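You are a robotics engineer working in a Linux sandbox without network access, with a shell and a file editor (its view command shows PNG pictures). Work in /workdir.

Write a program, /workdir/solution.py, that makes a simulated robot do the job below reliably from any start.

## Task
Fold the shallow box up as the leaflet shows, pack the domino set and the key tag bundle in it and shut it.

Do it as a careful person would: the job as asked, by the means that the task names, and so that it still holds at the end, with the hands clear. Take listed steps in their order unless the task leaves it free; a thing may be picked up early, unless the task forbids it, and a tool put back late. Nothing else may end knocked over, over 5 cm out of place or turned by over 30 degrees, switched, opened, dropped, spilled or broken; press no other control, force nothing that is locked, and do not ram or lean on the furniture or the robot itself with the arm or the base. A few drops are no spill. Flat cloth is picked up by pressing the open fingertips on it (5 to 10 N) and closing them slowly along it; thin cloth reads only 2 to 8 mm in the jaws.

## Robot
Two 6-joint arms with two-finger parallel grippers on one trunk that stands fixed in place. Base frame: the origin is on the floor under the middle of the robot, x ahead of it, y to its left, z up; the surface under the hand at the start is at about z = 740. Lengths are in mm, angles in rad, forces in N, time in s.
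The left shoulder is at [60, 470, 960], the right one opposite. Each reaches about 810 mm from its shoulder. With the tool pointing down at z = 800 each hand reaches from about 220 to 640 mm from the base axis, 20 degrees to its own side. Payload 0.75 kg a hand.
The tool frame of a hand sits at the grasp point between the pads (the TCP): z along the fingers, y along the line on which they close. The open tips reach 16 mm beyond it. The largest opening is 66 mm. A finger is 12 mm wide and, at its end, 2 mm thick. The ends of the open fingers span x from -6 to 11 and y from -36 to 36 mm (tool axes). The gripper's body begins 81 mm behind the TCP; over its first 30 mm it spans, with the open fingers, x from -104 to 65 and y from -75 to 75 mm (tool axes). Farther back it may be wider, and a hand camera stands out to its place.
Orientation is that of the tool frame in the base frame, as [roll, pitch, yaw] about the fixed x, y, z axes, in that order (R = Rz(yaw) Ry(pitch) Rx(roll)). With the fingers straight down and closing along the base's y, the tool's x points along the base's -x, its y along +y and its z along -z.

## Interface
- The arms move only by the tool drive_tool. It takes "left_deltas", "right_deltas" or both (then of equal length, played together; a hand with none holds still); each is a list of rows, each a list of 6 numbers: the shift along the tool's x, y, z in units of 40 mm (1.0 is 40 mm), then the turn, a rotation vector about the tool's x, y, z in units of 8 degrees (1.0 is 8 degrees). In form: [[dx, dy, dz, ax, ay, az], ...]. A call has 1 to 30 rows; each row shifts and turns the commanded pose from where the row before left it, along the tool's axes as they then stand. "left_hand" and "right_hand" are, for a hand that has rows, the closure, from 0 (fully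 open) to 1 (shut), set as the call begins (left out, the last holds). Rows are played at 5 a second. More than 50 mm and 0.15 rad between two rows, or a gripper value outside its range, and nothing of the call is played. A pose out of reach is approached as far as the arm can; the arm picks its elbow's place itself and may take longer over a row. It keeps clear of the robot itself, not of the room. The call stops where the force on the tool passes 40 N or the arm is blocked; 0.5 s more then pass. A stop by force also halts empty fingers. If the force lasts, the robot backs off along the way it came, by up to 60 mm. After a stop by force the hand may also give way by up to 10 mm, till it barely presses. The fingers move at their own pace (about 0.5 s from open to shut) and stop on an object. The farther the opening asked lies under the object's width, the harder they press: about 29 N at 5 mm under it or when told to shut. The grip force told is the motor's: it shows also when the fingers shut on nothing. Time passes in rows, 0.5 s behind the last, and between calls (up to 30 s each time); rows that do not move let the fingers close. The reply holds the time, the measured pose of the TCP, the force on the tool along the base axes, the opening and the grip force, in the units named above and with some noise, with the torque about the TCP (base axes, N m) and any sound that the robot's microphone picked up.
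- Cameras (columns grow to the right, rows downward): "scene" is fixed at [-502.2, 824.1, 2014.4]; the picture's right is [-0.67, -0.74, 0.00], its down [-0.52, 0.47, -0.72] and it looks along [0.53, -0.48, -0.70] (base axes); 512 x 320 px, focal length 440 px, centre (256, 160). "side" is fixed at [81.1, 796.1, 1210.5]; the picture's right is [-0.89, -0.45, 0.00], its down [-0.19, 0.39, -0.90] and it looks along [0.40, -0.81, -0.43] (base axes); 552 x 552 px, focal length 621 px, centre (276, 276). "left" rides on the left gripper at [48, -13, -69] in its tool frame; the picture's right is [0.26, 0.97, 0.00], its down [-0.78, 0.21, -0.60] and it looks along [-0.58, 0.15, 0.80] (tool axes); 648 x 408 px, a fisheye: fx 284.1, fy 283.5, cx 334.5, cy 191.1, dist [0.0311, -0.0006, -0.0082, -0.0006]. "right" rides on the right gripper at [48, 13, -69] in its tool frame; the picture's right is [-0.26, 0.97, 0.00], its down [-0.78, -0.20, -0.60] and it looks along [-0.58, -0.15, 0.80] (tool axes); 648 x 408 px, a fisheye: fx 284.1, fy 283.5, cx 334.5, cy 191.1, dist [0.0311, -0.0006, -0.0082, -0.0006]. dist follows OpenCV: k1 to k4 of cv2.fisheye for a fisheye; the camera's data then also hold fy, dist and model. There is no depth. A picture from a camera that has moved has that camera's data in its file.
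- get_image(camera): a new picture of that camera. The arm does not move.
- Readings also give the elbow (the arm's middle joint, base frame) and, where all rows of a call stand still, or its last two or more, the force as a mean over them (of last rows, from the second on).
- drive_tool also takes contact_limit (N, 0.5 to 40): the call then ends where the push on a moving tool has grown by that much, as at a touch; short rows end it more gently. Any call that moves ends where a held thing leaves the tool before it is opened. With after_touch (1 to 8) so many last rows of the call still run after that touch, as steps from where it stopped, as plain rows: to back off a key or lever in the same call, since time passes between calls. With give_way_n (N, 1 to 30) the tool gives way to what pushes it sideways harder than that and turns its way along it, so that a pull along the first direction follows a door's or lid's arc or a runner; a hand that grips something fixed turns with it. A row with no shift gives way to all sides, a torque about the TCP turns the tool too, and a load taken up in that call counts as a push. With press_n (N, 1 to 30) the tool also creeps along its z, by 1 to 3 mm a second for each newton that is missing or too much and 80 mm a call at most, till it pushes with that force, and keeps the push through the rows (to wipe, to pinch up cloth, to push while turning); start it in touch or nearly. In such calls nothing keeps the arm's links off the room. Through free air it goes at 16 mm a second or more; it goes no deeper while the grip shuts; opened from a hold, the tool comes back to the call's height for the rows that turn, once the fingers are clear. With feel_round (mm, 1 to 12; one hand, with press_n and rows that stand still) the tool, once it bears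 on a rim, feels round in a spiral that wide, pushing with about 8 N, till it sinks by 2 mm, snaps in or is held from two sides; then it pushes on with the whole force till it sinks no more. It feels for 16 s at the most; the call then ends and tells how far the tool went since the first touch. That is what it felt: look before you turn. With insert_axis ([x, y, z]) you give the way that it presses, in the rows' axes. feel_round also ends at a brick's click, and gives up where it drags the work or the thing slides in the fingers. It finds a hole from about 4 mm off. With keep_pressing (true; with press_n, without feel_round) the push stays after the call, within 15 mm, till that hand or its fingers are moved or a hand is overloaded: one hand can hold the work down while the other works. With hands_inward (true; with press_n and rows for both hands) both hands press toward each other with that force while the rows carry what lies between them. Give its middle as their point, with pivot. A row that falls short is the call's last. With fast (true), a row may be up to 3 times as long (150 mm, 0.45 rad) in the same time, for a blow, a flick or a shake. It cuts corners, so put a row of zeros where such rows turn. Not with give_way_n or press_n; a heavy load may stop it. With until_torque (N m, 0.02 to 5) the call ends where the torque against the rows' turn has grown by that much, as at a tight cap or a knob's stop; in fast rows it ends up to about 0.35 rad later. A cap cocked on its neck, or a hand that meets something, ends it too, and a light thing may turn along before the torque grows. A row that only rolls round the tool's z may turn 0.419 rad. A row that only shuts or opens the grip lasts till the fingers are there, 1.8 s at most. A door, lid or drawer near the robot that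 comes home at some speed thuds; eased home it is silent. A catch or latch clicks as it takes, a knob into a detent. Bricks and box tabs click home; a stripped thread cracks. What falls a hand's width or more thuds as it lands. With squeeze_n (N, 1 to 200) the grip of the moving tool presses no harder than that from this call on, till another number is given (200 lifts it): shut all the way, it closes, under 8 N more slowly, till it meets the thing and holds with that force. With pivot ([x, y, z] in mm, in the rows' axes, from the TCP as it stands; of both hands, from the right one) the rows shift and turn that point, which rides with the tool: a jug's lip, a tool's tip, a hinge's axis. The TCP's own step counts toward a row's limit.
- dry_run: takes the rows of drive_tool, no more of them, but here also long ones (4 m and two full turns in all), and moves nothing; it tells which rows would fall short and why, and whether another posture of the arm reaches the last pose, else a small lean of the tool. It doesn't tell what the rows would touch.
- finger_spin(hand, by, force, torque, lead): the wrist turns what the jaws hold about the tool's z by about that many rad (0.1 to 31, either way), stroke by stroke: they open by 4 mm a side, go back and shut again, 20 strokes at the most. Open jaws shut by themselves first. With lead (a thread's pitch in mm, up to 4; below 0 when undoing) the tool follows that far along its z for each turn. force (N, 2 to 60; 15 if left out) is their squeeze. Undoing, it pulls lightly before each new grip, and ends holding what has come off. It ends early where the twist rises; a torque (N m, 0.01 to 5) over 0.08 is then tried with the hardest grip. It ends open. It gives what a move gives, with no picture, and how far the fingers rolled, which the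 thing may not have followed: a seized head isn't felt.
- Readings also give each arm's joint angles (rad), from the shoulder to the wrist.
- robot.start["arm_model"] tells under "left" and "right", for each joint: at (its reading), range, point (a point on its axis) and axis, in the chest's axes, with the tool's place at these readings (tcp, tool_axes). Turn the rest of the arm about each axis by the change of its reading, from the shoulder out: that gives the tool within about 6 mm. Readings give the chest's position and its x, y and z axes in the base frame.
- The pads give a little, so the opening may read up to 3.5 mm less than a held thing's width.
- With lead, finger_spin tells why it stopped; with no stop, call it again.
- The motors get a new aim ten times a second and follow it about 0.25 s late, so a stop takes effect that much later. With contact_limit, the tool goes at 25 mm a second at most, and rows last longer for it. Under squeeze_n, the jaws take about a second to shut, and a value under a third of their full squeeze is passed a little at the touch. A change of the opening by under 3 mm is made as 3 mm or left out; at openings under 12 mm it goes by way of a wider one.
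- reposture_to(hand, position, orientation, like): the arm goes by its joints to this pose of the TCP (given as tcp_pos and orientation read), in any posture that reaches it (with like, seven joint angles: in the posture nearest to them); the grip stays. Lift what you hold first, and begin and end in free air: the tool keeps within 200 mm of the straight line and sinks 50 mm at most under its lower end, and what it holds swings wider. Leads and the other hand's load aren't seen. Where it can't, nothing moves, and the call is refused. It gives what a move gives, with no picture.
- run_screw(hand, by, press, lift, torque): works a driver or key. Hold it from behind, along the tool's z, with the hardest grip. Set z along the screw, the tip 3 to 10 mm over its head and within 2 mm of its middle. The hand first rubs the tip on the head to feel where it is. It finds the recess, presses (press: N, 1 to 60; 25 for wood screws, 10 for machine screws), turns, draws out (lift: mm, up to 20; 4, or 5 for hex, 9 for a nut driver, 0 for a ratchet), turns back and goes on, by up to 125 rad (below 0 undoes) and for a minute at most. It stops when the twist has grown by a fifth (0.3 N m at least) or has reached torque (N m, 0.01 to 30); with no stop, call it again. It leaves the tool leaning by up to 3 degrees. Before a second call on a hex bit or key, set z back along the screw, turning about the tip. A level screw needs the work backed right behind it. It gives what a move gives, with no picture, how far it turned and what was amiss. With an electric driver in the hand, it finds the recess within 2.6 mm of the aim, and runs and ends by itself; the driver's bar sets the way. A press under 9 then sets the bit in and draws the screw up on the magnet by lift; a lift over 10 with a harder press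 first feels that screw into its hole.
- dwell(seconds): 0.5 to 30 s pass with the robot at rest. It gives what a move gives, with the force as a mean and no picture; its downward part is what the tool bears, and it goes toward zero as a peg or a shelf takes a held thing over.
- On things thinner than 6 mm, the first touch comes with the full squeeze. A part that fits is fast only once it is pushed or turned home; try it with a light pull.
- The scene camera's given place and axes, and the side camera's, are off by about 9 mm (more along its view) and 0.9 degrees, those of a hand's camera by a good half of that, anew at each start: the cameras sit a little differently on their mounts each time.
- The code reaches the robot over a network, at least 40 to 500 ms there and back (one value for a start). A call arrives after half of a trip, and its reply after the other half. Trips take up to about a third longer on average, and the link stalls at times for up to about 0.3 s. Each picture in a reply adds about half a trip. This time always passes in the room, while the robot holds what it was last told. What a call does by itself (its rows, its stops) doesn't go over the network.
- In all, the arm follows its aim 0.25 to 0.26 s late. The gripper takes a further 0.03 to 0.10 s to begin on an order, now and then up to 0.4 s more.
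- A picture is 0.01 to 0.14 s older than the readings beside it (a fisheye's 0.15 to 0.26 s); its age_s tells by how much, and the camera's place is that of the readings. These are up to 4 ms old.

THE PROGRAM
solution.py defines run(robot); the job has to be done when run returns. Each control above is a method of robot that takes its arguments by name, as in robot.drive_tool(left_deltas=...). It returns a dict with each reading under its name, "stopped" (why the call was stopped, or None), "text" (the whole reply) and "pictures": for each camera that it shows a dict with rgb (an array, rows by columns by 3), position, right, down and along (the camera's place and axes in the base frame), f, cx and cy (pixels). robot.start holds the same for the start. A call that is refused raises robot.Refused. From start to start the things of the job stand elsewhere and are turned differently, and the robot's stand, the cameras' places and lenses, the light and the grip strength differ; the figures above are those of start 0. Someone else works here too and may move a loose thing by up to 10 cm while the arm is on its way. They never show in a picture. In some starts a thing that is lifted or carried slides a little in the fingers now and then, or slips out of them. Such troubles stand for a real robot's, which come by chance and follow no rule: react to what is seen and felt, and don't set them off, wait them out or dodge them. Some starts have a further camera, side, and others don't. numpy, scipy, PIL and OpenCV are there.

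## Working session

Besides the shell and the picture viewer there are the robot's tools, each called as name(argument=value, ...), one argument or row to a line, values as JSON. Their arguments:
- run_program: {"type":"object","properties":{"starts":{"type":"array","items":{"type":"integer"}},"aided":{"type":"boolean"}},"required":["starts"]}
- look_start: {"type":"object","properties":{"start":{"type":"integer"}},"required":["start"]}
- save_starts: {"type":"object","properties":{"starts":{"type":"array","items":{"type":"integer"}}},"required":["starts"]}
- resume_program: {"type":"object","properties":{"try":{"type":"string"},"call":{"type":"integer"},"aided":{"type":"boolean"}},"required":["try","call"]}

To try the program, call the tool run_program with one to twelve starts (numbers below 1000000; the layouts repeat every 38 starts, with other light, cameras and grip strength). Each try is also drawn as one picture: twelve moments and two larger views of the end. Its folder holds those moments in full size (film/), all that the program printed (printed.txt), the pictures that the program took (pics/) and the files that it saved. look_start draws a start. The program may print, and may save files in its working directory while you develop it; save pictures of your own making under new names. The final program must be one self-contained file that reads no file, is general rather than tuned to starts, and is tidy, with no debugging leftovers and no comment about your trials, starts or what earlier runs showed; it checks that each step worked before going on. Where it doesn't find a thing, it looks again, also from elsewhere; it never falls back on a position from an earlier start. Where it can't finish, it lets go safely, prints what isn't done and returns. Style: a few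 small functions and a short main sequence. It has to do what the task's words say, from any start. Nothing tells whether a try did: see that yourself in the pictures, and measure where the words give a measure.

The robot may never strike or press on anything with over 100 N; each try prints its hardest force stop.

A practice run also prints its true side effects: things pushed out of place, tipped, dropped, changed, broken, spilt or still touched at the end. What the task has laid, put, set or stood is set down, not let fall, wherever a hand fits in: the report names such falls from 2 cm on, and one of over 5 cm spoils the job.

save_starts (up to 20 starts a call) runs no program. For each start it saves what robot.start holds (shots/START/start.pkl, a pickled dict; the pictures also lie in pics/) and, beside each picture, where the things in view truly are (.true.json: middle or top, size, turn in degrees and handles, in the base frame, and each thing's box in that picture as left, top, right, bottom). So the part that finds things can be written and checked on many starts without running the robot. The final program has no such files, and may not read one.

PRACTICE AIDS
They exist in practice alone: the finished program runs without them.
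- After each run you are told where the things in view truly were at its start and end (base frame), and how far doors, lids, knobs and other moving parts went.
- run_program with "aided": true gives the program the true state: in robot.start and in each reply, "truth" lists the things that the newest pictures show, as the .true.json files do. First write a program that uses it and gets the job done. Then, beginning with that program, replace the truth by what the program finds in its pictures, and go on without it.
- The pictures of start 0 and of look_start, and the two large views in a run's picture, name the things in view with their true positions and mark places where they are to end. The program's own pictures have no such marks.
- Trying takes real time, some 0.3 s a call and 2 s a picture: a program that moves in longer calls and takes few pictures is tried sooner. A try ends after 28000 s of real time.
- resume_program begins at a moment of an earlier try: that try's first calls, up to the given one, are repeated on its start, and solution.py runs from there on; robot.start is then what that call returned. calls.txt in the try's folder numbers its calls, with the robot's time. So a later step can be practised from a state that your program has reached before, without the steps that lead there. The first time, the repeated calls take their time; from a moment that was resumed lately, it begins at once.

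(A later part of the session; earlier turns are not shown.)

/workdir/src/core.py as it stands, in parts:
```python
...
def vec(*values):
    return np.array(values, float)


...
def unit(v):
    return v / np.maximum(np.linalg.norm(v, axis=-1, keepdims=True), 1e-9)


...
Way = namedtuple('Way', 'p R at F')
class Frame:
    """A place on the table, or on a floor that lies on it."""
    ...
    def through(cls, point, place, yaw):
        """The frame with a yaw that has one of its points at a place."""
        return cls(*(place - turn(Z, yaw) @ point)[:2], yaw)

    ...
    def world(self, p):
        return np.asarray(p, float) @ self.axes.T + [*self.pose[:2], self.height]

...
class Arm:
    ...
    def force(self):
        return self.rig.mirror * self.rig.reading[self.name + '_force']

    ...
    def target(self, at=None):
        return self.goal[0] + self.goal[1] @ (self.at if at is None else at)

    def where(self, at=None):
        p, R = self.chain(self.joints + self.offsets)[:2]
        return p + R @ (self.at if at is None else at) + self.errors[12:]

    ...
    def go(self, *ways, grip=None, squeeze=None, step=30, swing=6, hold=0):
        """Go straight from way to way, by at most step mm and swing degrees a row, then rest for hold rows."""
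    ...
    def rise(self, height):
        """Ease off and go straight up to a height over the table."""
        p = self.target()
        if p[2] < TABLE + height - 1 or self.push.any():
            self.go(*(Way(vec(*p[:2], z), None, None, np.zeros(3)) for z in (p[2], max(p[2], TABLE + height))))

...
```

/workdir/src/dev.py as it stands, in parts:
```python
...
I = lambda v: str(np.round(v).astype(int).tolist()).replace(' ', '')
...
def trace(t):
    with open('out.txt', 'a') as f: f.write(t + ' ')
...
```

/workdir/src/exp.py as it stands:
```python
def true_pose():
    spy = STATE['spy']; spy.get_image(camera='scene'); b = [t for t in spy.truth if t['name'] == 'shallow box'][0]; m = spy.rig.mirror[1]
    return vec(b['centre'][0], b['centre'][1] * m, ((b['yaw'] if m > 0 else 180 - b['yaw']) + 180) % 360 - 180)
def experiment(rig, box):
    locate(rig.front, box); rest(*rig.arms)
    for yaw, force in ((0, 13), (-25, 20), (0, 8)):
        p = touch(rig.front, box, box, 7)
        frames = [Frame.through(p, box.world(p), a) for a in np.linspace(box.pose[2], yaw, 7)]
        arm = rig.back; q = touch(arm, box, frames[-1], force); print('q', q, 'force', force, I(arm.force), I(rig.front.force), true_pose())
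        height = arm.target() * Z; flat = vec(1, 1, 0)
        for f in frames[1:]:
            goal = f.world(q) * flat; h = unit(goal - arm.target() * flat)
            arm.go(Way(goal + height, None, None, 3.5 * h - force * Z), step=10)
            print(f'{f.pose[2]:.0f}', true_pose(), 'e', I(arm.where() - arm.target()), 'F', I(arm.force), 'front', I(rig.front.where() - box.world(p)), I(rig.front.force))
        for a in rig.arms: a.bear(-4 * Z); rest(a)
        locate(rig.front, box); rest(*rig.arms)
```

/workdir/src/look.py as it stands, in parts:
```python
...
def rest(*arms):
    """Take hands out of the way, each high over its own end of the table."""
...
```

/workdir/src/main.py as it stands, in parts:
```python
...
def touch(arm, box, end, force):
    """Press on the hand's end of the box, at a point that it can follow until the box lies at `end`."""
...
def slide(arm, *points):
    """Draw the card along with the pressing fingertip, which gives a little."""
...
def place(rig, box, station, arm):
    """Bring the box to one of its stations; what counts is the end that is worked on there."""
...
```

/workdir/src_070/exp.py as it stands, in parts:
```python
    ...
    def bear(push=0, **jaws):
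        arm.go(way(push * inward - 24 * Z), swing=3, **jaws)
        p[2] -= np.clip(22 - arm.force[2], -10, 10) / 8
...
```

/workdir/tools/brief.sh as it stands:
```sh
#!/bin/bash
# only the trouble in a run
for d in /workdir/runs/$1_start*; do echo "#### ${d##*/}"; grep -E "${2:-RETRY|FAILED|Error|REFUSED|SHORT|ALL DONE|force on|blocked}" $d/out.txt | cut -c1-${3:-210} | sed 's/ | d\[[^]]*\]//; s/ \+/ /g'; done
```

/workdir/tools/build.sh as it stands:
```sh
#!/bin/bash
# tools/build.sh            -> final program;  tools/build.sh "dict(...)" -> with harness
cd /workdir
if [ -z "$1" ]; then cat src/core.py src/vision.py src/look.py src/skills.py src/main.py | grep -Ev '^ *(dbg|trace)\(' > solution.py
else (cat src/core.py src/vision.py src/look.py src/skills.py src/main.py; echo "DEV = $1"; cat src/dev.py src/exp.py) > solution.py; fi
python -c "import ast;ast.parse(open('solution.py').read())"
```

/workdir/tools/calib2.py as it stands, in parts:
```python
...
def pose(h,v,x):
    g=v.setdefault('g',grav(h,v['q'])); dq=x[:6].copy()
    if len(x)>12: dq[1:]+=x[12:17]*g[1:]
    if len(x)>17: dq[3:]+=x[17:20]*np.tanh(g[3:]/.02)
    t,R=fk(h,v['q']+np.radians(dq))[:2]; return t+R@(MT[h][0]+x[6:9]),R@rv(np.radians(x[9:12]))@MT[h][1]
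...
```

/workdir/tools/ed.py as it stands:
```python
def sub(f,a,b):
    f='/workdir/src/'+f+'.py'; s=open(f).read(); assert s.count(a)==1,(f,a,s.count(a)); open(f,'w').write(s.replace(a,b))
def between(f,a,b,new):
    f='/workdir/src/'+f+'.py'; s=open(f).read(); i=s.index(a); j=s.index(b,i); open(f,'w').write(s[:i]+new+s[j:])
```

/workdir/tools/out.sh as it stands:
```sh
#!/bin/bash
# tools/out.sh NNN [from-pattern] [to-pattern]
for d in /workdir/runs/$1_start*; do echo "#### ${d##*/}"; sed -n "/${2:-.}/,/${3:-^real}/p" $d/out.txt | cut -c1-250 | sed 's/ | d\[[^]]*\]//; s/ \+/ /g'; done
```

resume_program(
  try="075_start9",
  call=152,
  aided=true,
)

```text
start 9: the program ran to its end; ended at 301 s after 126 calls; force stops 0; side effects: none; picture: runs/076_start9/film.png
truly, at the start (base frame, mm): shallow box middle [395.0, 96.0, 741.0], turned -148.0 degrees; domino set middle [441.0, -310.0, 753.0], turned -174.0 degrees; shallow box inside top [396.0, 94.0, 743.0], turned -148.0 degrees; key tag bundle middle [579.0, 340.0, 752.0], turned 68.0 degrees; shallow box right back ear middle [365.0, -48.0, 741.0], turned to 0.0 degrees (shut 90.0, open 0.0); shallow box right lid wing middle [429.0, -132.0, 741.0], turned to 0.0 degrees (shut 90.0, open 0.0); shallow box front wall middle [339.0, 187.0, 741.0], turned to -0.0 degrees (shut 90.0, open 0.0); shallow box right side middle [308.0, 42.0, 741.0], turned to -0.0 degrees (shut 90.0, open 0.0); shallow box wall top middle [324.0, 211.0, 741.0], turned to -0.0 degrees (shut 90.0, open 0.0); shallow box back wall middle [451.0, 5.0, 741.0], turned to -0.0 degrees (shut 90.0, open 0.0); shallow box left front ear middle [425.0, 241.0, 741.0], turned to -0.0 degrees (shut 90.0,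 open 0.0); shallow box inner wall middle [309.0, 235.0, 741.0], turned to 0.0 degrees (shut 90.0, open 0.0); shallow box lid middle [505.0, -81.0, 741.0], turned to 0.0 degrees (shut 90.0, open 0.0); shallow box left side middle [481.0, 149.0, 741.0], turned to -0.0 degrees (shut 90.0, open 0.0); shallow box right front ear middle [252.0, 134.0, 741.0], turned to -0.0 degrees (shut 90.0, open 0.0); shallow box left back ear middle [537.0, 59.0, 741.0], turned to 0.0 degrees (shut 90.0, open 0.0)
truly, at the end (base frame, mm): shallow box middle [387.0, 87.0, 742.0], turned -162.0 degrees; domino set middle [441.0, -430.0, 753.0], turned -180.0 degrees; shallow box inside top [387.0, 86.0, 743.0], turned -162.0 degrees; key tag bundle middle [444.0, 432.0, 752.0], turned 0.0 degrees; shallow box inner wall middle [337.0, 243.0, 742.0], turned to -0.0 degrees (shut 90.0, open 0.0); shallow box wall top middle [346.0, 216.0, 742.0], turned to -0.0 degrees (shut 90.0, open 0.0); shallow box front wall middle [354.0, 189.0, 742.0], turned to 0.0 degrees (shut 90.0, open 0.0); shallow box left front ear middle [451.0, 221.0, 742.0], turned to 0.0 degrees (shut 90.0, open 0.0); shallow box right front ear middle [257.0, 159.0, 742.0], turned to 0.0 degrees (shut 90.0, open 0.0); shallow box lid flap middle [479.0, -203.0, 742.0], turned to 0.0 degrees (shut 90.0, open 0.0); shallow box right lid wing middle [364.0, -142.0, 742.0], turned to 0.1 degrees (shut 90.0, open 0.0); shallow box lid middle [450.0, -111.0, 741.0], turned to 0.0 degrees (shut 90.0, open 0.0); shallow box left side middle [483.0, 118.0, 742.0], turned to 0.0 degrees (shut 90.0, open 0.0); shallow box right side middle [290.0, 57.0, 742.0], turned to 0.0 degrees (shut 90.0, open 0.0); shallow box right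 back ear middle [322.0, -45.0, 742.0], turned to 0.0 degrees (shut 90.0, open 0.0)
truly, parts that move: shallow box right back ear turns from 90 (shut) to 0 (open) degrees: 0 at the start, 0 to 0 on the way, 0 at the end; shallow box right lid wing turns from 90 (shut) to 0 (open) degrees: 0 at the start, 0 to 0.1 on the way, 0.1 at the end; shallow box front wall turns from 90 (shut) to 0 (open) degrees: -0 at the start, -0 to -0 on the way, 0 at the end; shallow box right side turns from 90 (shut) to 0 (open) degrees: -0 at the start, -0 to -0 on the way, 0 at the end; shallow box wall top turns from 90 (shut) to 0 (open) degrees: -0 at the start, -0 to -0 on the way, -0 at the end; shallow box back wall turns from 90 (shut) to 0 (open) degrees: -0 at the start, -0 to -0 on the way, -0 at the end; shallow box left front ear turns from 90 (shut) to 0 (open) degrees: -0 at the start, -0 to -0 on the way, 0 at the end; shallow box inner wall turns from 90 (shut) to 0 (open) degrees: 0 at the start, 0 to 0 on the way, -0 at the end
0 [389 -85 -18] e [2,1,0] F [5,1,5] front [-1,2,1] [-1,-1,11]
277 at [384.4 -87.7 -17.6] | d[-0.6 -0.1 0] 
real 115
```

```bash
cd /workdir; tools/out.sh 076
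```

```text
#### 076_start9
resume (np.float64(0.0), '075_start9', 152)
156 at [393.3 -95.8 -31.8] 
q [2.2 205.7 7.9] force 13 [0,-2,11] [-2,-3,10] [397 -94 -32]
-26 [394 -91 -29] e [0,3,-2] F [6,-4,7] front [-1,2,0] [-2,-2,11]
-21 [393 -89 -27] e [3,4,-1] F [7,-4,7] front [-2,3,0] [-3,0,11]
-16 [392 -88 -26] e [2,5,-2] F [7,-1,7] front [-3,4,0] [-3,0,11]
-11 [391 -87 -24] e [2,4,-2] F [8,-1,7] front [-2,4,0] [-3,-2,12]
-5 [390 -86 -23] e [2,4,-1] F [6,0,7] front [-3,5,0] [-4,-1,12]
0 [389 -86 -21] e [1,4,-2] F [6,0,7] front [-3,5,0] [-3,-1,12]
196 at [384.8 -88.7 -20.8] 
q [0.8 205.6 7.3] force 20 [5,-5,18] [1,1,5] [387 -87 -21]
-21 [387 -87 -21] e [-3,1,-1] F [-8,4,22] front [0,0,0] [0,1,4]
-22 [388 -88 -21] e [-4,1,-1] F [-11,6,25] front [1,0,0] [0,0,4]
-23 [388 -88 -21] e [-5,1,-1] F [-12,7,25] front [1,-1,0] [1,-1,5]
-24 [389 -89 -22] e [-5,1,-1] F [-11,6,24] front [1,-1,0] [0,-1,6]
-24 [389 -89 -22] e [-5,1,-1] F [-11,6,25] front [1,-2,0] [1,-1,6]
-25 [390 -90 -23] e [-6,1,-1] F [-11,8,24] front [1,-2,0] [1,0,7]
236 at [387.9 -91.5 -22.8] 
q [1.5 204.9 7.3] force 8 [2,-2,9] [-1,-1,10] [393 -88 -23]
-19 [392 -87 -22] e [1,1,1] F [6,-3,5] front [0,1,0] [-1,-2,10]
-15 [391 -87 -21] e [1,1,1] F [5,-2,6] front [-1,1,0] [-1,-1,11]
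-11 [391 -86 -20] e [2,1,1] F [7,-2,6] front [-1,1,0] [-2,-1,10]
-8 [390 -86 -20] e [2,2,1] F [6,-1,5] front [-2,2,0] [-1,-2,11]
-4 [389 -85 -19] e [2,1,0] F [6,0,4] front [-1,2,1] [-2,-2,11]
0 [389 -85 -18] e [2,1,0] F [5,1,5] front [-1,2,1] [-1,-1,11]
277 at [384.4 -87.7 -17.6] 
real 115
```

```bash
cd /workdir
python - <<'E'
exec(open('tools/ed.py').read())
between('main',"def slide(","def place(",'''def slide(arm, points):
    """Draw the card along with the pressing fingertip, which gives a little."""
    flat, height, weight = vec(1, 1, 0), arm.target() * Z, 16
    points = np.array(points) * flat

    def draw(p, heading):
        nonlocal weight
        arm.go(Way(p * flat + height, None, None, 4.5 * heading - weight * Z), step=10)
        weight = np.clip(weight + 0.6 * (16 - arm.force[2]), 8, 26)
        trace(f'F{arm.force[2]:.0f}')
    for last, p in zip(points, points[1:]):
        heading = unit(p - last)
        draw(p, heading)
    for _ in range(3):
        lag = p + 2 * heading - arm.where() * flat
        trace(f'{I(lag[:2])}')
        if np.linalg.norm(lag) < 2.5:
            break
        draw(arm.target() + 0.8 * lag, heading)
    arm.bear(-4 * Z)
    arm.rise(90)


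def drag(rig, box, point, goal):
    """Turn the box square about a fingertip of the front hand, then slide a point of it to a goal with that hand."""
    yaw = box.pose[2] if abs(box.pose[2]) < 2.5 else -np.sign(box.pose[2])
    end = Frame.through(point, goal, yaw)
    p = touch(rig.front, box, end, 4)
    if yaw != box.pose[2]:
        frames = [Frame.through(p, box.world(p), angle) for angle in np.linspace(box.pose[2], yaw, 7)]
        q = touch(rig.back, box, frames[-1], 16)
        slide(rig.back, [frame.world(q) for frame in frames])
        rest(rig.back)
    rig.front.bear(-16 * Z)
    slide(rig.front, np.linspace(rig.front.where(), end.world(p), 4))
    box.pose = end.pose


''')
E
echo pass > src/exp.py; tools/build.sh "dict(resume='075', tries=4)"
```

```text
(no output)
```

resume_program(
  try="075_start9",
  call=152,
  aided=true,
)

```text
start 9: the program ran to its end; ended at 1728 s after 1211 calls; force stops 0; side effects: none; picture: runs/077_start9/film.png
truly, at the start (base frame, mm): shallow box middle [395.0, 96.0, 741.0], turned -148.0 degrees; domino set middle [441.0, -310.0, 753.0], turned -174.0 degrees; shallow box inside top [396.0, 94.0, 743.0], turned -148.0 degrees; key tag bundle middle [579.0, 340.0, 752.0], turned 68.0 degrees; shallow box right back ear middle [365.0, -48.0, 741.0], turned to 0.0 degrees (shut 90.0, open 0.0); shallow box right lid wing middle [429.0, -132.0, 741.0], turned to 0.0 degrees (shut 90.0, open 0.0); shallow box front wall middle [339.0, 187.0, 741.0], turned to -0.0 degrees (shut 90.0, open 0.0); shallow box right side middle [308.0, 42.0, 741.0], turned to -0.0 degrees (shut 90.0, open 0.0); shallow box wall top middle [324.0, 211.0, 741.0], turned to -0.0 degrees (shut 90.0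, open 0.0); shallow box back wall middle [451.0, 5.0, 741.0], turned to -0.0 degrees (shut 90.0, open 0.0); shallow box left front ear middle [425.0, 241.0, 741.0], turned to -0.0 degrees (shut 90.0, open 0.0); shallow box inner wall middle [309.0, 235.0, 741.0], turned to 0.0 degrees (shut 90.0, open 0.0); shallow box lid middle [505.0, -81.0, 741.0], turned to 0.0 degrees (shut 90.0, open 0.0); shallow box left side middle [481.0, 149.0, 741.0], turned to -0.0 degrees (shut 90.0, open 0.0); shallow box right front ear middle [252.0, 134.0, 741.0], turned to -0.0 degrees (shut 90.0, open 0.0); shallow box left back ear middle [537.0, 59.0, 741.0], turned to 0.0 degrees (shut 90.0, open 0.0)
truly, at the end (base frame, mm): shallow box middle [415.0, 10.0, 741.0], turned 180.0 degrees; shallow box inside top [415.0, 9.0, 743.0], turned 180.0 degrees; shallow box wall top middle [415.0, 89.0, 792.0], turned to 87.5 degrees (shut 90.0, open 0.0); shallow box front wall middle [415.0, 92.0, 767.0], turned to 89.4 degrees (shut 90.0, open 0.0); shallow box inner wall middle [415.0, 85.0, 767.0], turned to 91.7 degrees (shut 90.0, open 0.0); shallow box lid flap middle [415.0, 81.0, 765.0], turned to 85.6 degrees (shut 90.0, open 0.0); shallow box right back ear middle [366.0, -67.0, 767.0], turned to 92.0 degrees (shut 90.0, open 0.0); shallow box back wall middle [415.0, -72.0, 767.0], turned to 87.9 degrees (shut 90.0, open 0.0)
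truly, parts that move: shallow box right back ear turns from 90 (shut) to 0 (open) degrees: 0 at the start, -78.4 to 172 on the way, 92 at the end; shallow box right lid wing turns from 90 (shut) to 0 (open) degrees: 0 at the start, 0 to 168.2 on the way, 100.2 at the end; shallow box front wall turns from 90 (shut) to 0 (open) degrees: -0 at the start, -0.1 to 90.5 on the way, 89.4 at the end; shallow box right side turns from 90 (shut) to 0 (open) degrees: -0 at the start, -0 to 160.8 on the way, 89.8 at the end; shallow box wall top turns from 90 (shut) to 0 (open) degrees: -0 at the start, -0.3 to 97.8 on the way, 87.5 at the end; shallow box back wall turns from 90 (shut) to 0 (open) degrees: -0 at the start, -0.1 to 90.9 on the way, 87.9 at the end; shallow box left front ear turns from 90 (shut) to 0 (open) degrees: -0 at the start, -78.9 to 147.6 on the way, 89.6 at the end; shallow box inner wall turns from 90 (shut) to 0 (open) degrees: 0 at the start, 0 to 109.4 on the way, 91.7 at the end
1362 at [412.5 -11.3 0.5] back=88 lid=90 | d[-0.5 -0.7 0.1] LF86 lid94
ALL DONE
real 1388
```

```bash
cd /workdir; tools/brief.sh 077 | head -50; grep prise runs/077_start9/out.txt | head -20; wc -l src/*.py
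```

```text
#### 077_start9
F10 F12 F13 F15 F15 F15 [-2,-1] F14 [0,-2] F14 F20 F15 [3,4] F17 [-2,3] F17 [-3,3] F6 321 RETRY the box does not slide into place l[8,-21,90] e[-1,-1,0] F[1,1,-3] w0 r[-89,500,250] e[1,-1,0] F[1,-1,0] w0 
F17 F10 F14 F14 F13 F13 [-3,-2] F20 [-1,-3] F14 [-1,-3] F29 F16 F19 F19 [4,1] F17 [-1,1] 494 RETRY the box does not slide into place l[2,-22,89] e[-3,-2,-1] F[0,-1,-1] w0 r[-89,501,250] e[2,0,0] F[1,0,0] w0 
534 RETRY the flap slipped off the finger l[-59,-50,137] e[1,1,-3] F[2,2,0] w66 r[-111,496,250] e[1,0,0] F[1,0,-2] w0 
595 SHORT left can't take that pose from this posture; short by 0.0 mm and 0.052 rad)
603 RETRY the flap slipped off the finger l[-64,-53,134] e[-2,-3,-6] F[1,0,-1] w66 r[-105,495,251] e[-1,0,0] F[1,0,-1] w0 
875 RETRY the flap slipped off the finger l[-123,-323,250] e[0,0,0] F[0,0,0] w0 r[-59,235,136] e[2,0,-4] F[2,-2,-1] w66 
942 RETRY the flap slipped off the finger l[-125,-320,250] e[0,0,0] F[0,0,0] w0 r[-60,236,136] e[1,1,-4] F[1,-2,-2] w66 
973 RETRY the flap slipped off the finger l[-123,-321,250] e[0,0,0] F[1,0,0] w0 r[-59,235,136] e[1,1,-4] F[2,-2,-1] w66 
1007 RETRY the flap slipped off the finger l[-122,-321,250] e[0,0,0] F[-1,1,0] w0 r[-58,235,136] e[2,1,-4] F[1,-1,-2] w66 
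1066 SHORT right can't take that pose from this posture; short by 0.0 mm and 0.07 rad)
ALL DONE
-27 -31 -28 -29 -3 -1 40 9.1/14 b9.1 | 8.9/19 8.4/22 8.2/23 7.7/26 1.5/26 525 prise 24 l[64,-58,3] e[-3,0,2] F[5,-1,26] w51  LS6
-27 -32 -32 -27 -27 34 7.5/14 b8.9 | 7.0/18 6.8/21 6.3/25 5.9/25 5.2/27 4.5/25 2.9/20 564 prise 38 l[66,-57,3] e[-2,1,3] F[9,2,20] w53  LS52
-29 -30 -30 -2 6 38 7.9/20 b8.6 | 7.7/20 7.2/24 7.0/22 -3.6/19 594 prise 19 l[-64,-62,2] e[4,-2,-3] F[-2,5,19] w46  RS2
-26 -28 -27 -26 35 7.2/22 b7.9 | 7.0/20 6.8/21 6.3/22 5.9/23 5.4/24 4.9/25 3.6/22 630 prise 38 l[-66,-62,3] e[2,-2,-1] F[-4,5,22] w53  RS47
-26 -28 -28 -25 35 8.1/18 b8.1 | 8.1/22 7.6/22 7.4/21 7.4/24 7.0/25 6.5/24 5.8/22 663 prise 38 l[-3,-127,3] e[-3,3,-1] F[5,-5,22] w53  IW29 WT15
-25 -28 -25 -23 -25 -1 37 10.0/16 b8.9 | 10.0/21 9.5/23 9.1/27 8.6/26 2.6/29 866 prise 24 r[59,234,5] e[-4,0,2] F[2,4,29] w44  LLW8
-24 -26 -23 -22 -26 -23 31 7.9/14 b8.6 | 7.7/22 7.2/22 6.8/25 6.3/28 5.6/26 4.9/25 3.3/21 905 prise 38 r[61,233,5] e[-3,0,3] F[8,0,21] w45  LLW55
-25 -26 -6 33 7.5/24 b8.7 | 7.0/20 6.8/22 -3.8/22 933 prise 14 r[-58,238,4] e[5,1,-2] F[-4,-3,22] w38  
-25 -23 18 8.8/25 b9.7 | 8.6/20 7.9/23 -1.7/21 964 prise 14 r[-58,240,4] e[5,1,-2] F[-2,-5,21] w40  
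-19 -26 20 9.5/25 b9.7 | 9.3/21 8.8/22 8.4/23 7.9/23 7.2/25 1.3/23 998 prise 30 r[-58,238,4] e[4,0,-1] F[-3,-4,23] w43  RLW12
-20 -23 -18 24 7.0/23 b8.6 | 6.3/21 5.8/23 5.4/24 4.7/25 4.2/24 3.3/24 1.9/21 1034 prise 38 r[-60,240,4] e[3,2,-1] F[-3,-5,21] w43  RLW59
-20 -12 15 7.7/26 b7.1 | 7.4/21 7.0/22 6.7/22 6.3/24 5.8/24 5.4/24 -1.3/21 1065 prise 38 r[-6,273,3] e[-4,-4,-2] F[5,3,21] w39  LF16
  321 src/core.py
   91 src/dev.py
    1 src/exp.py
  126 src/look.py
  297 src/main.py
  327 src/skills.py
  268 src/vision.py
 1431 total
```

```bash
cd /workdir; cp -r src src_077; cat src/core.py
```

```text
"""Fold a mailer box up from its flat blank, pack two things in it and shut it.

Lengths are in mm, angles in degrees (joints in rad), forces in N. The box's frame has u across it, v towards
the lid and z up from the table. All is planned with the lid on the robot's left; where it lies on the right,
the world is mirrored and the hands swap roles.
"""
from collections import namedtuple
from contextlib import suppress
from itertools import product

import cv2
import numpy as np
from scipy.spatial.transform import Rotation

TABLE = 740.0
U, V, Z = np.eye(3)


class Failed(Exception):
    """A step did not work."""


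def check(condition, trouble):
    if not condition:
        raise Failed(trouble)


# ---------------------------------------------------------------- geometry

def vec(*values):
    return np.array(values, float)


def turn(axis, degrees=1.0):
    return cv2.Rodrigues(np.radians(degrees) * np.asarray(axis, float))[0]


def rotvec(R):
    return Rotation.from_matrix(R).as_rotvec()


def unit(v):
    return v / np.maximum(np.linalg.norm(v, axis=-1, keepdims=True), 1e-9)


def tool(yaw=0, tilt=0, towards=0):
    """Fingers down, closing along v turned by yaw, then tilted to point towards a heading."""
    return turn(turn(Z, towards) @ -V, tilt) @ turn(Z, yaw) @ np.diag([-1.0, 1.0, -1.0])


def tip(y=0.0):
    """A fingertip in tool axes, y from the middle of the jaws."""
    return vec(2.5, y, 16)


def finger(R, direction, width):
    """Of a hand's two fingertips, the one that lies towards a direction."""
    return tip(np.sign(R[:, 1] @ direction) * width / 2)


# The point `at` of the tool goes to p with orientation R and pushes with F. None keeps the last R or at.
Way = namedtuple('Way', 'p R at F')


class Frame:
    """A place on the table, or on a floor that lies on it."""

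    def __init__(self, x=0.0, y=0.0, yaw=0.0, floor=0.0):
        self.pose, self.height = vec(x, y, yaw), TABLE + floor

    @classmethod
    def through(cls, point, place, yaw):
        """The frame with a yaw that has one of its points at a place."""
        return cls(*(place - turn(Z, yaw) @ point)[:2], yaw)

    @property
    def axes(self):
        return turn(Z, self.pose[2])

    def world(self, p):
        return np.asarray(p, float) @ self.axes.T + [*self.pose[:2], self.height]

    def local(self, p):
        return (p - vec(*self.pose[:2], self.height)) @ self.axes

    def way(self, p, R=None, at=None, F=(0, 0, 0)):
        return Way(self.world(p), None if R is None else self.axes @ R, at, self.axes @ F)


# ---------------------------------------------------------------- arms

UPPER_ARM, FOREARM, HAND, ELBOW_BEND = 305.9, 300.0, 199.8, 0.1974
LOWEST, HIGHEST = vec(-3.05, -1.81, 0.035, -3.05, -1.83, -3.05), vec(3.05, 1.22, 3.1, 3.05, 2.19, 3.05)
STIFFNESS = vec(46, 300, 280, 25, 200, 15) * 1000      # N mm per rad
FRICTION = vec(2.6, 12.8, 6.5, 3.5, 3.8, 2) / 1000     # rad that a joint trails its command
FLANGE = np.array([[0, 0, 1.0], [0, 1, 0], [-1, 0, 0]])
OPEN = 66


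def spin(axis, rad):
    return cv2.Rodrigues(rad * axis)[0]


class Arm:
    """One arm. It plans in true joint angles and makes up for their offsets, sag, friction and give."""

    def __init__(self, rig, side):
        self.rig, self.side = rig, side
        self.name = 'left' if side * rig.mirror[1] > 0 else 'right'
        self.shoulder = vec(60, 470 * side, 960)
        self.errors = np.zeros(15)      # joint offsets, the camera's shift and turn on its mount, the shoulder's shift
        start, M = rig.robot.start, rig.mirror
        R, camera = Rotation.from_euler('xyz', start[self.name + '_orientation']).as_matrix(), start['pictures'][self.name]
        self.mount = (M * ((np.array(camera['position']) - start[self.name + '_tcp_pos']) @ R),
                      M[:, None] * (R.T @ np.array([camera['right'], camera['down'], camera['along']]).T))
        self.at = tip()
        self.resync()
        self.sent = self.holding(self.aim)

    def chain(self, q):
        """The tool's position and orientation, and a point on each joint's axis with its direction."""
        s, R = -self.side, spin(Z, -self.side * q[0])
        elbow = self.shoulder + R @ spin(V, q[1] + ELBOW_BEND) @ Z * UPPER_ARM
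        fore = R @ spin(V, q[1] + q[2] - np.pi / 2) @ spin(U, s * q[3])
        wrist, hand = elbow + fore[:, 0] * FOREARM, fore @ spin(V, q[4]) @ spin(U, s * q[5])
        axes = [s * Z, R[:, 1], R[:, 1], s * fore[:, 0], fore[:, 1], s * hand[:, 0]]
        points = [self.shoulder, self.shoulder, elbow, wrist, wrist, wrist]
        return wrist + hand[:, 0] * HAND, hand @ FLANGE, np.array(points), np.array(axes)

    def solve(self, p, R):
        """The joint angles for a tool pose, or None."""
        s, w = -self.side, p - R[:, 2] * HAND - self.shoulder - self.errors[12:]
        d = np.linalg.norm(w)
        if not 150 < d < UPPER_ARM + FOREARM - 2:
            return None
        q0 = s * np.arctan2(w[1], w[0])
        q1 = np.arccos(w[2] / d) - np.arccos((UPPER_ARM ** 2 + d * d - FOREARM ** 2) / (2 * UPPER_ARM * d)) - ELBOW_BEND
        q2 = np.arccos((d * d - UPPER_ARM ** 2 - FOREARM ** 2) / (2 * UPPER_ARM * FOREARM)) + ELBOW_BEND
        M = (spin(Z, s * q0) @ spin(V, q1 + q2 - np.pi / 2)).T @ R @ FLANGE.T
        q = vec(q0, q1, q2, s * np.arctan2(M[1, 0], -M[2, 0]), np.arccos(np.clip(M[0, 0], -1, 1)),
                s * np.arctan2(M[0, 1], M[0, 2]))
        return q if np.all((LOWEST < q - self.offsets) & (q - self.offsets < HIGHEST)) else None

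    def sag(self, q):
        """What the command must exceed the joint angles by to carry the arm's weight."""
        _, R, points, axes = self.chain(q)
        masses = [(0.75, points[3] + R[:, 2] * 90), (0.7, points[2:4].mean(0)), (0.8, points[1:3].mean(0))]
        shoulder, elbow = (sum(m * np.cross(p - points[j], Z) @ axes[j] for m, p in masses[:4 - j]) for j in (1, 2))
        return vec(0, 31.4 * shoulder, 21.6 * elbow, 0, 0, 0) / 1e6

    @property
    def other(self):
        return self.rig.arms[self.side < 0]

    @property
    def offsets(self):
        return np.radians(self.errors[:6])

    @property
    def joints(self):
        return np.delete(self.rig.reading[self.name + '_joint angles'], 2)

    @property
    def width(self):
        return self.rig.reading[self.name + '_width']

    @property
    def force(self):
        return self.rig.mirror * self.rig.reading[self.name + '_force']

    @property
    def torque(self):
        return 1000 * self.rig.axial * self.rig.reading[self.name + '_ft_torque']

    def target(self, at=None):
        return self.goal[0] + self.goal[1] @ (self.at if at is None else at)

    def where(self, at=None):
        p, R = self.chain(self.joints + self.offsets)[:2]
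        return p + R @ (self.at if at is None else at) + self.errors[12:]

    def camera(self, joints):
        p, R = self.chain(joints + self.offsets)[:2]
        return p + R @ (self.mount[0] + self.errors[6:9]) + self.errors[12:], R @ turn(self.errors[9:12]) @ self.mount[1]

    def resync(self, q=None):
        """Plan on from the joint angles q, else from where the arm stands."""
        self.aim = self.joints + self.offsets if q is None else q
        p, R = self.chain(self.aim)[:2]
        self.goal, self.push, self.slack = (p + self.errors[12:], R), np.zeros(3), np.zeros(6)

    def holding(self, q):
        """The commanded pose that keeps the arm at the joint angles q."""
        return self.chain(q - self.offsets + self.sag(q))[:2]

    def reaches(self, way):
        p = way.p - way.R @ way.at
        return all(self.solve(p + margin * unit(p - self.shoulder), way.R) is not None for margin in (0, 12))

    def jump(self, way):
        """Go through free air by the joints."""
        q, M = self.solve(way.p - way.R @ way.at, way.R), self.rig.mirror
        check(q is not None, f'the {self.name} hand cannot reach {way.p.round()}')
        p, R = self.holding(q)
        angles = Rotation.from_matrix(M[:, None] * R * M).as_euler('xyz')
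        stop = self.rig.call('reposture_to', hand=self.name, position=(M * p).tolist(), orientation=angles.tolist(),
                             like=np.insert(q - self.offsets, 2, 0).tolist())
        check(not stop, stop)
        self.at, self.sent = way.at, (p, R)
        self.resync(q)

    def command(self, point, R, push):
        """The pose to send so that the tool's point comes there and pushes that hard."""
        q = self.solve(point - R @ self.at, R)
        check(q is not None and abs(q - self.aim).max() < 0.8, f'the {self.name} hand cannot reach {point.round()}')
        _, _, points, axes = self.chain(q)
        aim = q + np.cross(axes, point - points) @ push / STIFFNESS
        self.slack, self.aim = np.clip(self.slack + (aim - self.aim) / 0.002, -1, 1), aim
        return self.chain(aim - self.offsets + self.sag(q) + self.slack * FRICTION)[:2]

    def go(self, *ways, grip=None, squeeze=None, step=30, swing=6, hold=0):
        """Go straight from way to way, by at most step mm and swing degrees a row, then rest for hold rows."""
        poses = []
        for way in ways:
            (p, R), self.at = self.goal, self.at if way.at is None else way.at
            start, twist = p + R @ self.at, np.zeros(3) if way.R is None else rotvec(R.T @ way.R)
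            n = int(max(np.linalg.norm(way.p - start) / step, np.degrees(np.linalg.norm(twist)) / swing) * 0.999) + 1
            poses += [self.command(start + f * (way.p - start), R @ spin(twist, f), self.push + f * (way.F - self.push))
                      for f in np.arange(1, n + 1) / n]
            R = R @ spin(twist, 1)
            self.goal, self.push = (way.p - R @ self.at, R), way.F
        options = {} if grip is None else {self.name + '_hand': float(np.clip(1 - grip / OPEN, 0, 1))}
        if squeeze:
            options['squeeze_n'] = squeeze
        poses = poses or [self.sent]
        self.play(poses + poses[-1:] * hold, options)

    def play(self, poses, options):
        """Send poses as rows. Card that slips off the fingers stops a call; then both arms take up their aims again."""
        while poses:
            rows, done, M, A, other = [], [], self.rig.mirror, self.rig.axial, self.other.sent
            for (p0, R0), (p1, R1) in zip([self.sent] + poses, poses):
                shift, twist = (p1 - p0) @ R0, rotvec(R0.T @ R1)
                n = int(max(np.linalg.norm(shift) / 48, np.linalg.norm(twist) / 0.145)) + 1
                if len(rows) + n > 30:
                    break
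                rows += [[*M * (shift @ spin(twist, i / n)) / 40 / n, *A * np.degrees(twist) / 8 / n] for i in range(n)]
                done.append(len(rows))
            stop = self.rig.call('drive_tool', **{self.name + '_deltas': np.array(rows).tolist()}, **options)
            if not stop:
                self.sent, poses = poses[len(done) - 1], poses[len(done):]
                continue
            check('left the tool' in stop, stop)
            poses = poses[min(np.searchsorted(done, int(stop.split()[3])), len(done) - 1):]
            self.other.play([other], {})

    def bear(self, F):
        """Push with F from where the fingertip has come to rest, so that no error of place adds to the force."""
        self.go(Way(self.where(), None, None, F), hold=1)

    def press(self, way, force):
        """Feel down for the card at a way's point and bear on it."""
        self.go(way._replace(p=way.p + 10 * Z))
        for height in range(4, -13, -2):
            self.go(way._replace(p=way.p + height * Z))
            if self.force[2] > 12 or self.where()[2] > self.target()[2] + 5:
                return self.bear(-force * Z)
        raise Failed('the card is not where it was expected')

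    def lower(self, way, distance):
        """Feel down the last stretch to a way's point. Tells how far over it the hand comes to rest."""
        for above in range(distance, -1, -4):
            self.go(way._replace(p=way.p + above * Z))
            if self.force[2] > 9 and self.where()[2] > self.target()[2] + 2.5:
                break
        return self.where()[2] - way.p[2]

    def rise(self, height):
        """Ease off and go straight up to a height over the table."""
        p = self.target()
        if p[2] < TABLE + height - 1 or self.push.any():
            self.go(*(Way(vec(*p[:2], z), None, None, np.zeros(3)) for z in (p[2], max(p[2], TABLE + height))))

    def hover(self, way, grip, height=90):
        """Go over a way's point through free air, and set the jaws there."""
        self.rise(min(height, 110))
        self.jump(Way(vec(*way.p[:2], TABLE + height), way.R, way.at, np.zeros(3)))
        self.go(grip=grip, squeeze=200)


class Rig:
    """The robot, seen as it is or in a mirror. One arm works at the box's front and one at its back."""

    def __init__(self, robot):
        self.robot, self.reading, self.clicks = robot, robot.start, 0
        self.edge, self.views = 380, []      # x of the table's front edge, and the pictures that map the table
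        self.things = {}                     # where the things to be packed were last seen
        self.face(1)

    def face(self, sign):
        self.mirror, self.axial = vec(1, sign, 1), vec(sign, 1, sign)
        self.front, self.back = self.arms = Arm(self, -1), Arm(self, 1)

    def over_table(self, points):
        """Which points lie over the part of the table that is worked on."""
        return (points[..., 0] > self.edge + 4) & (points[..., 0] < 610) & (abs(points[..., 1]) < 480)

    def call(self, control, **arguments):
        try:
            self.reading = getattr(self.robot, control)(**arguments)
        except self.robot.Refused as refusal:
            return f'refused: {refusal}'
        self.clicks += sum(line.count('click') for line in self.reading['text'].split('\n') if line.startswith('heard'))
        for arm in self.arms if self.reading['stopped'] else ():
            arm.sent = arm.holding(arm.joints + arm.offsets)
        return self.reading['stopped']

    def wait(self, seconds):
        self.call('dwell', seconds=seconds)
```

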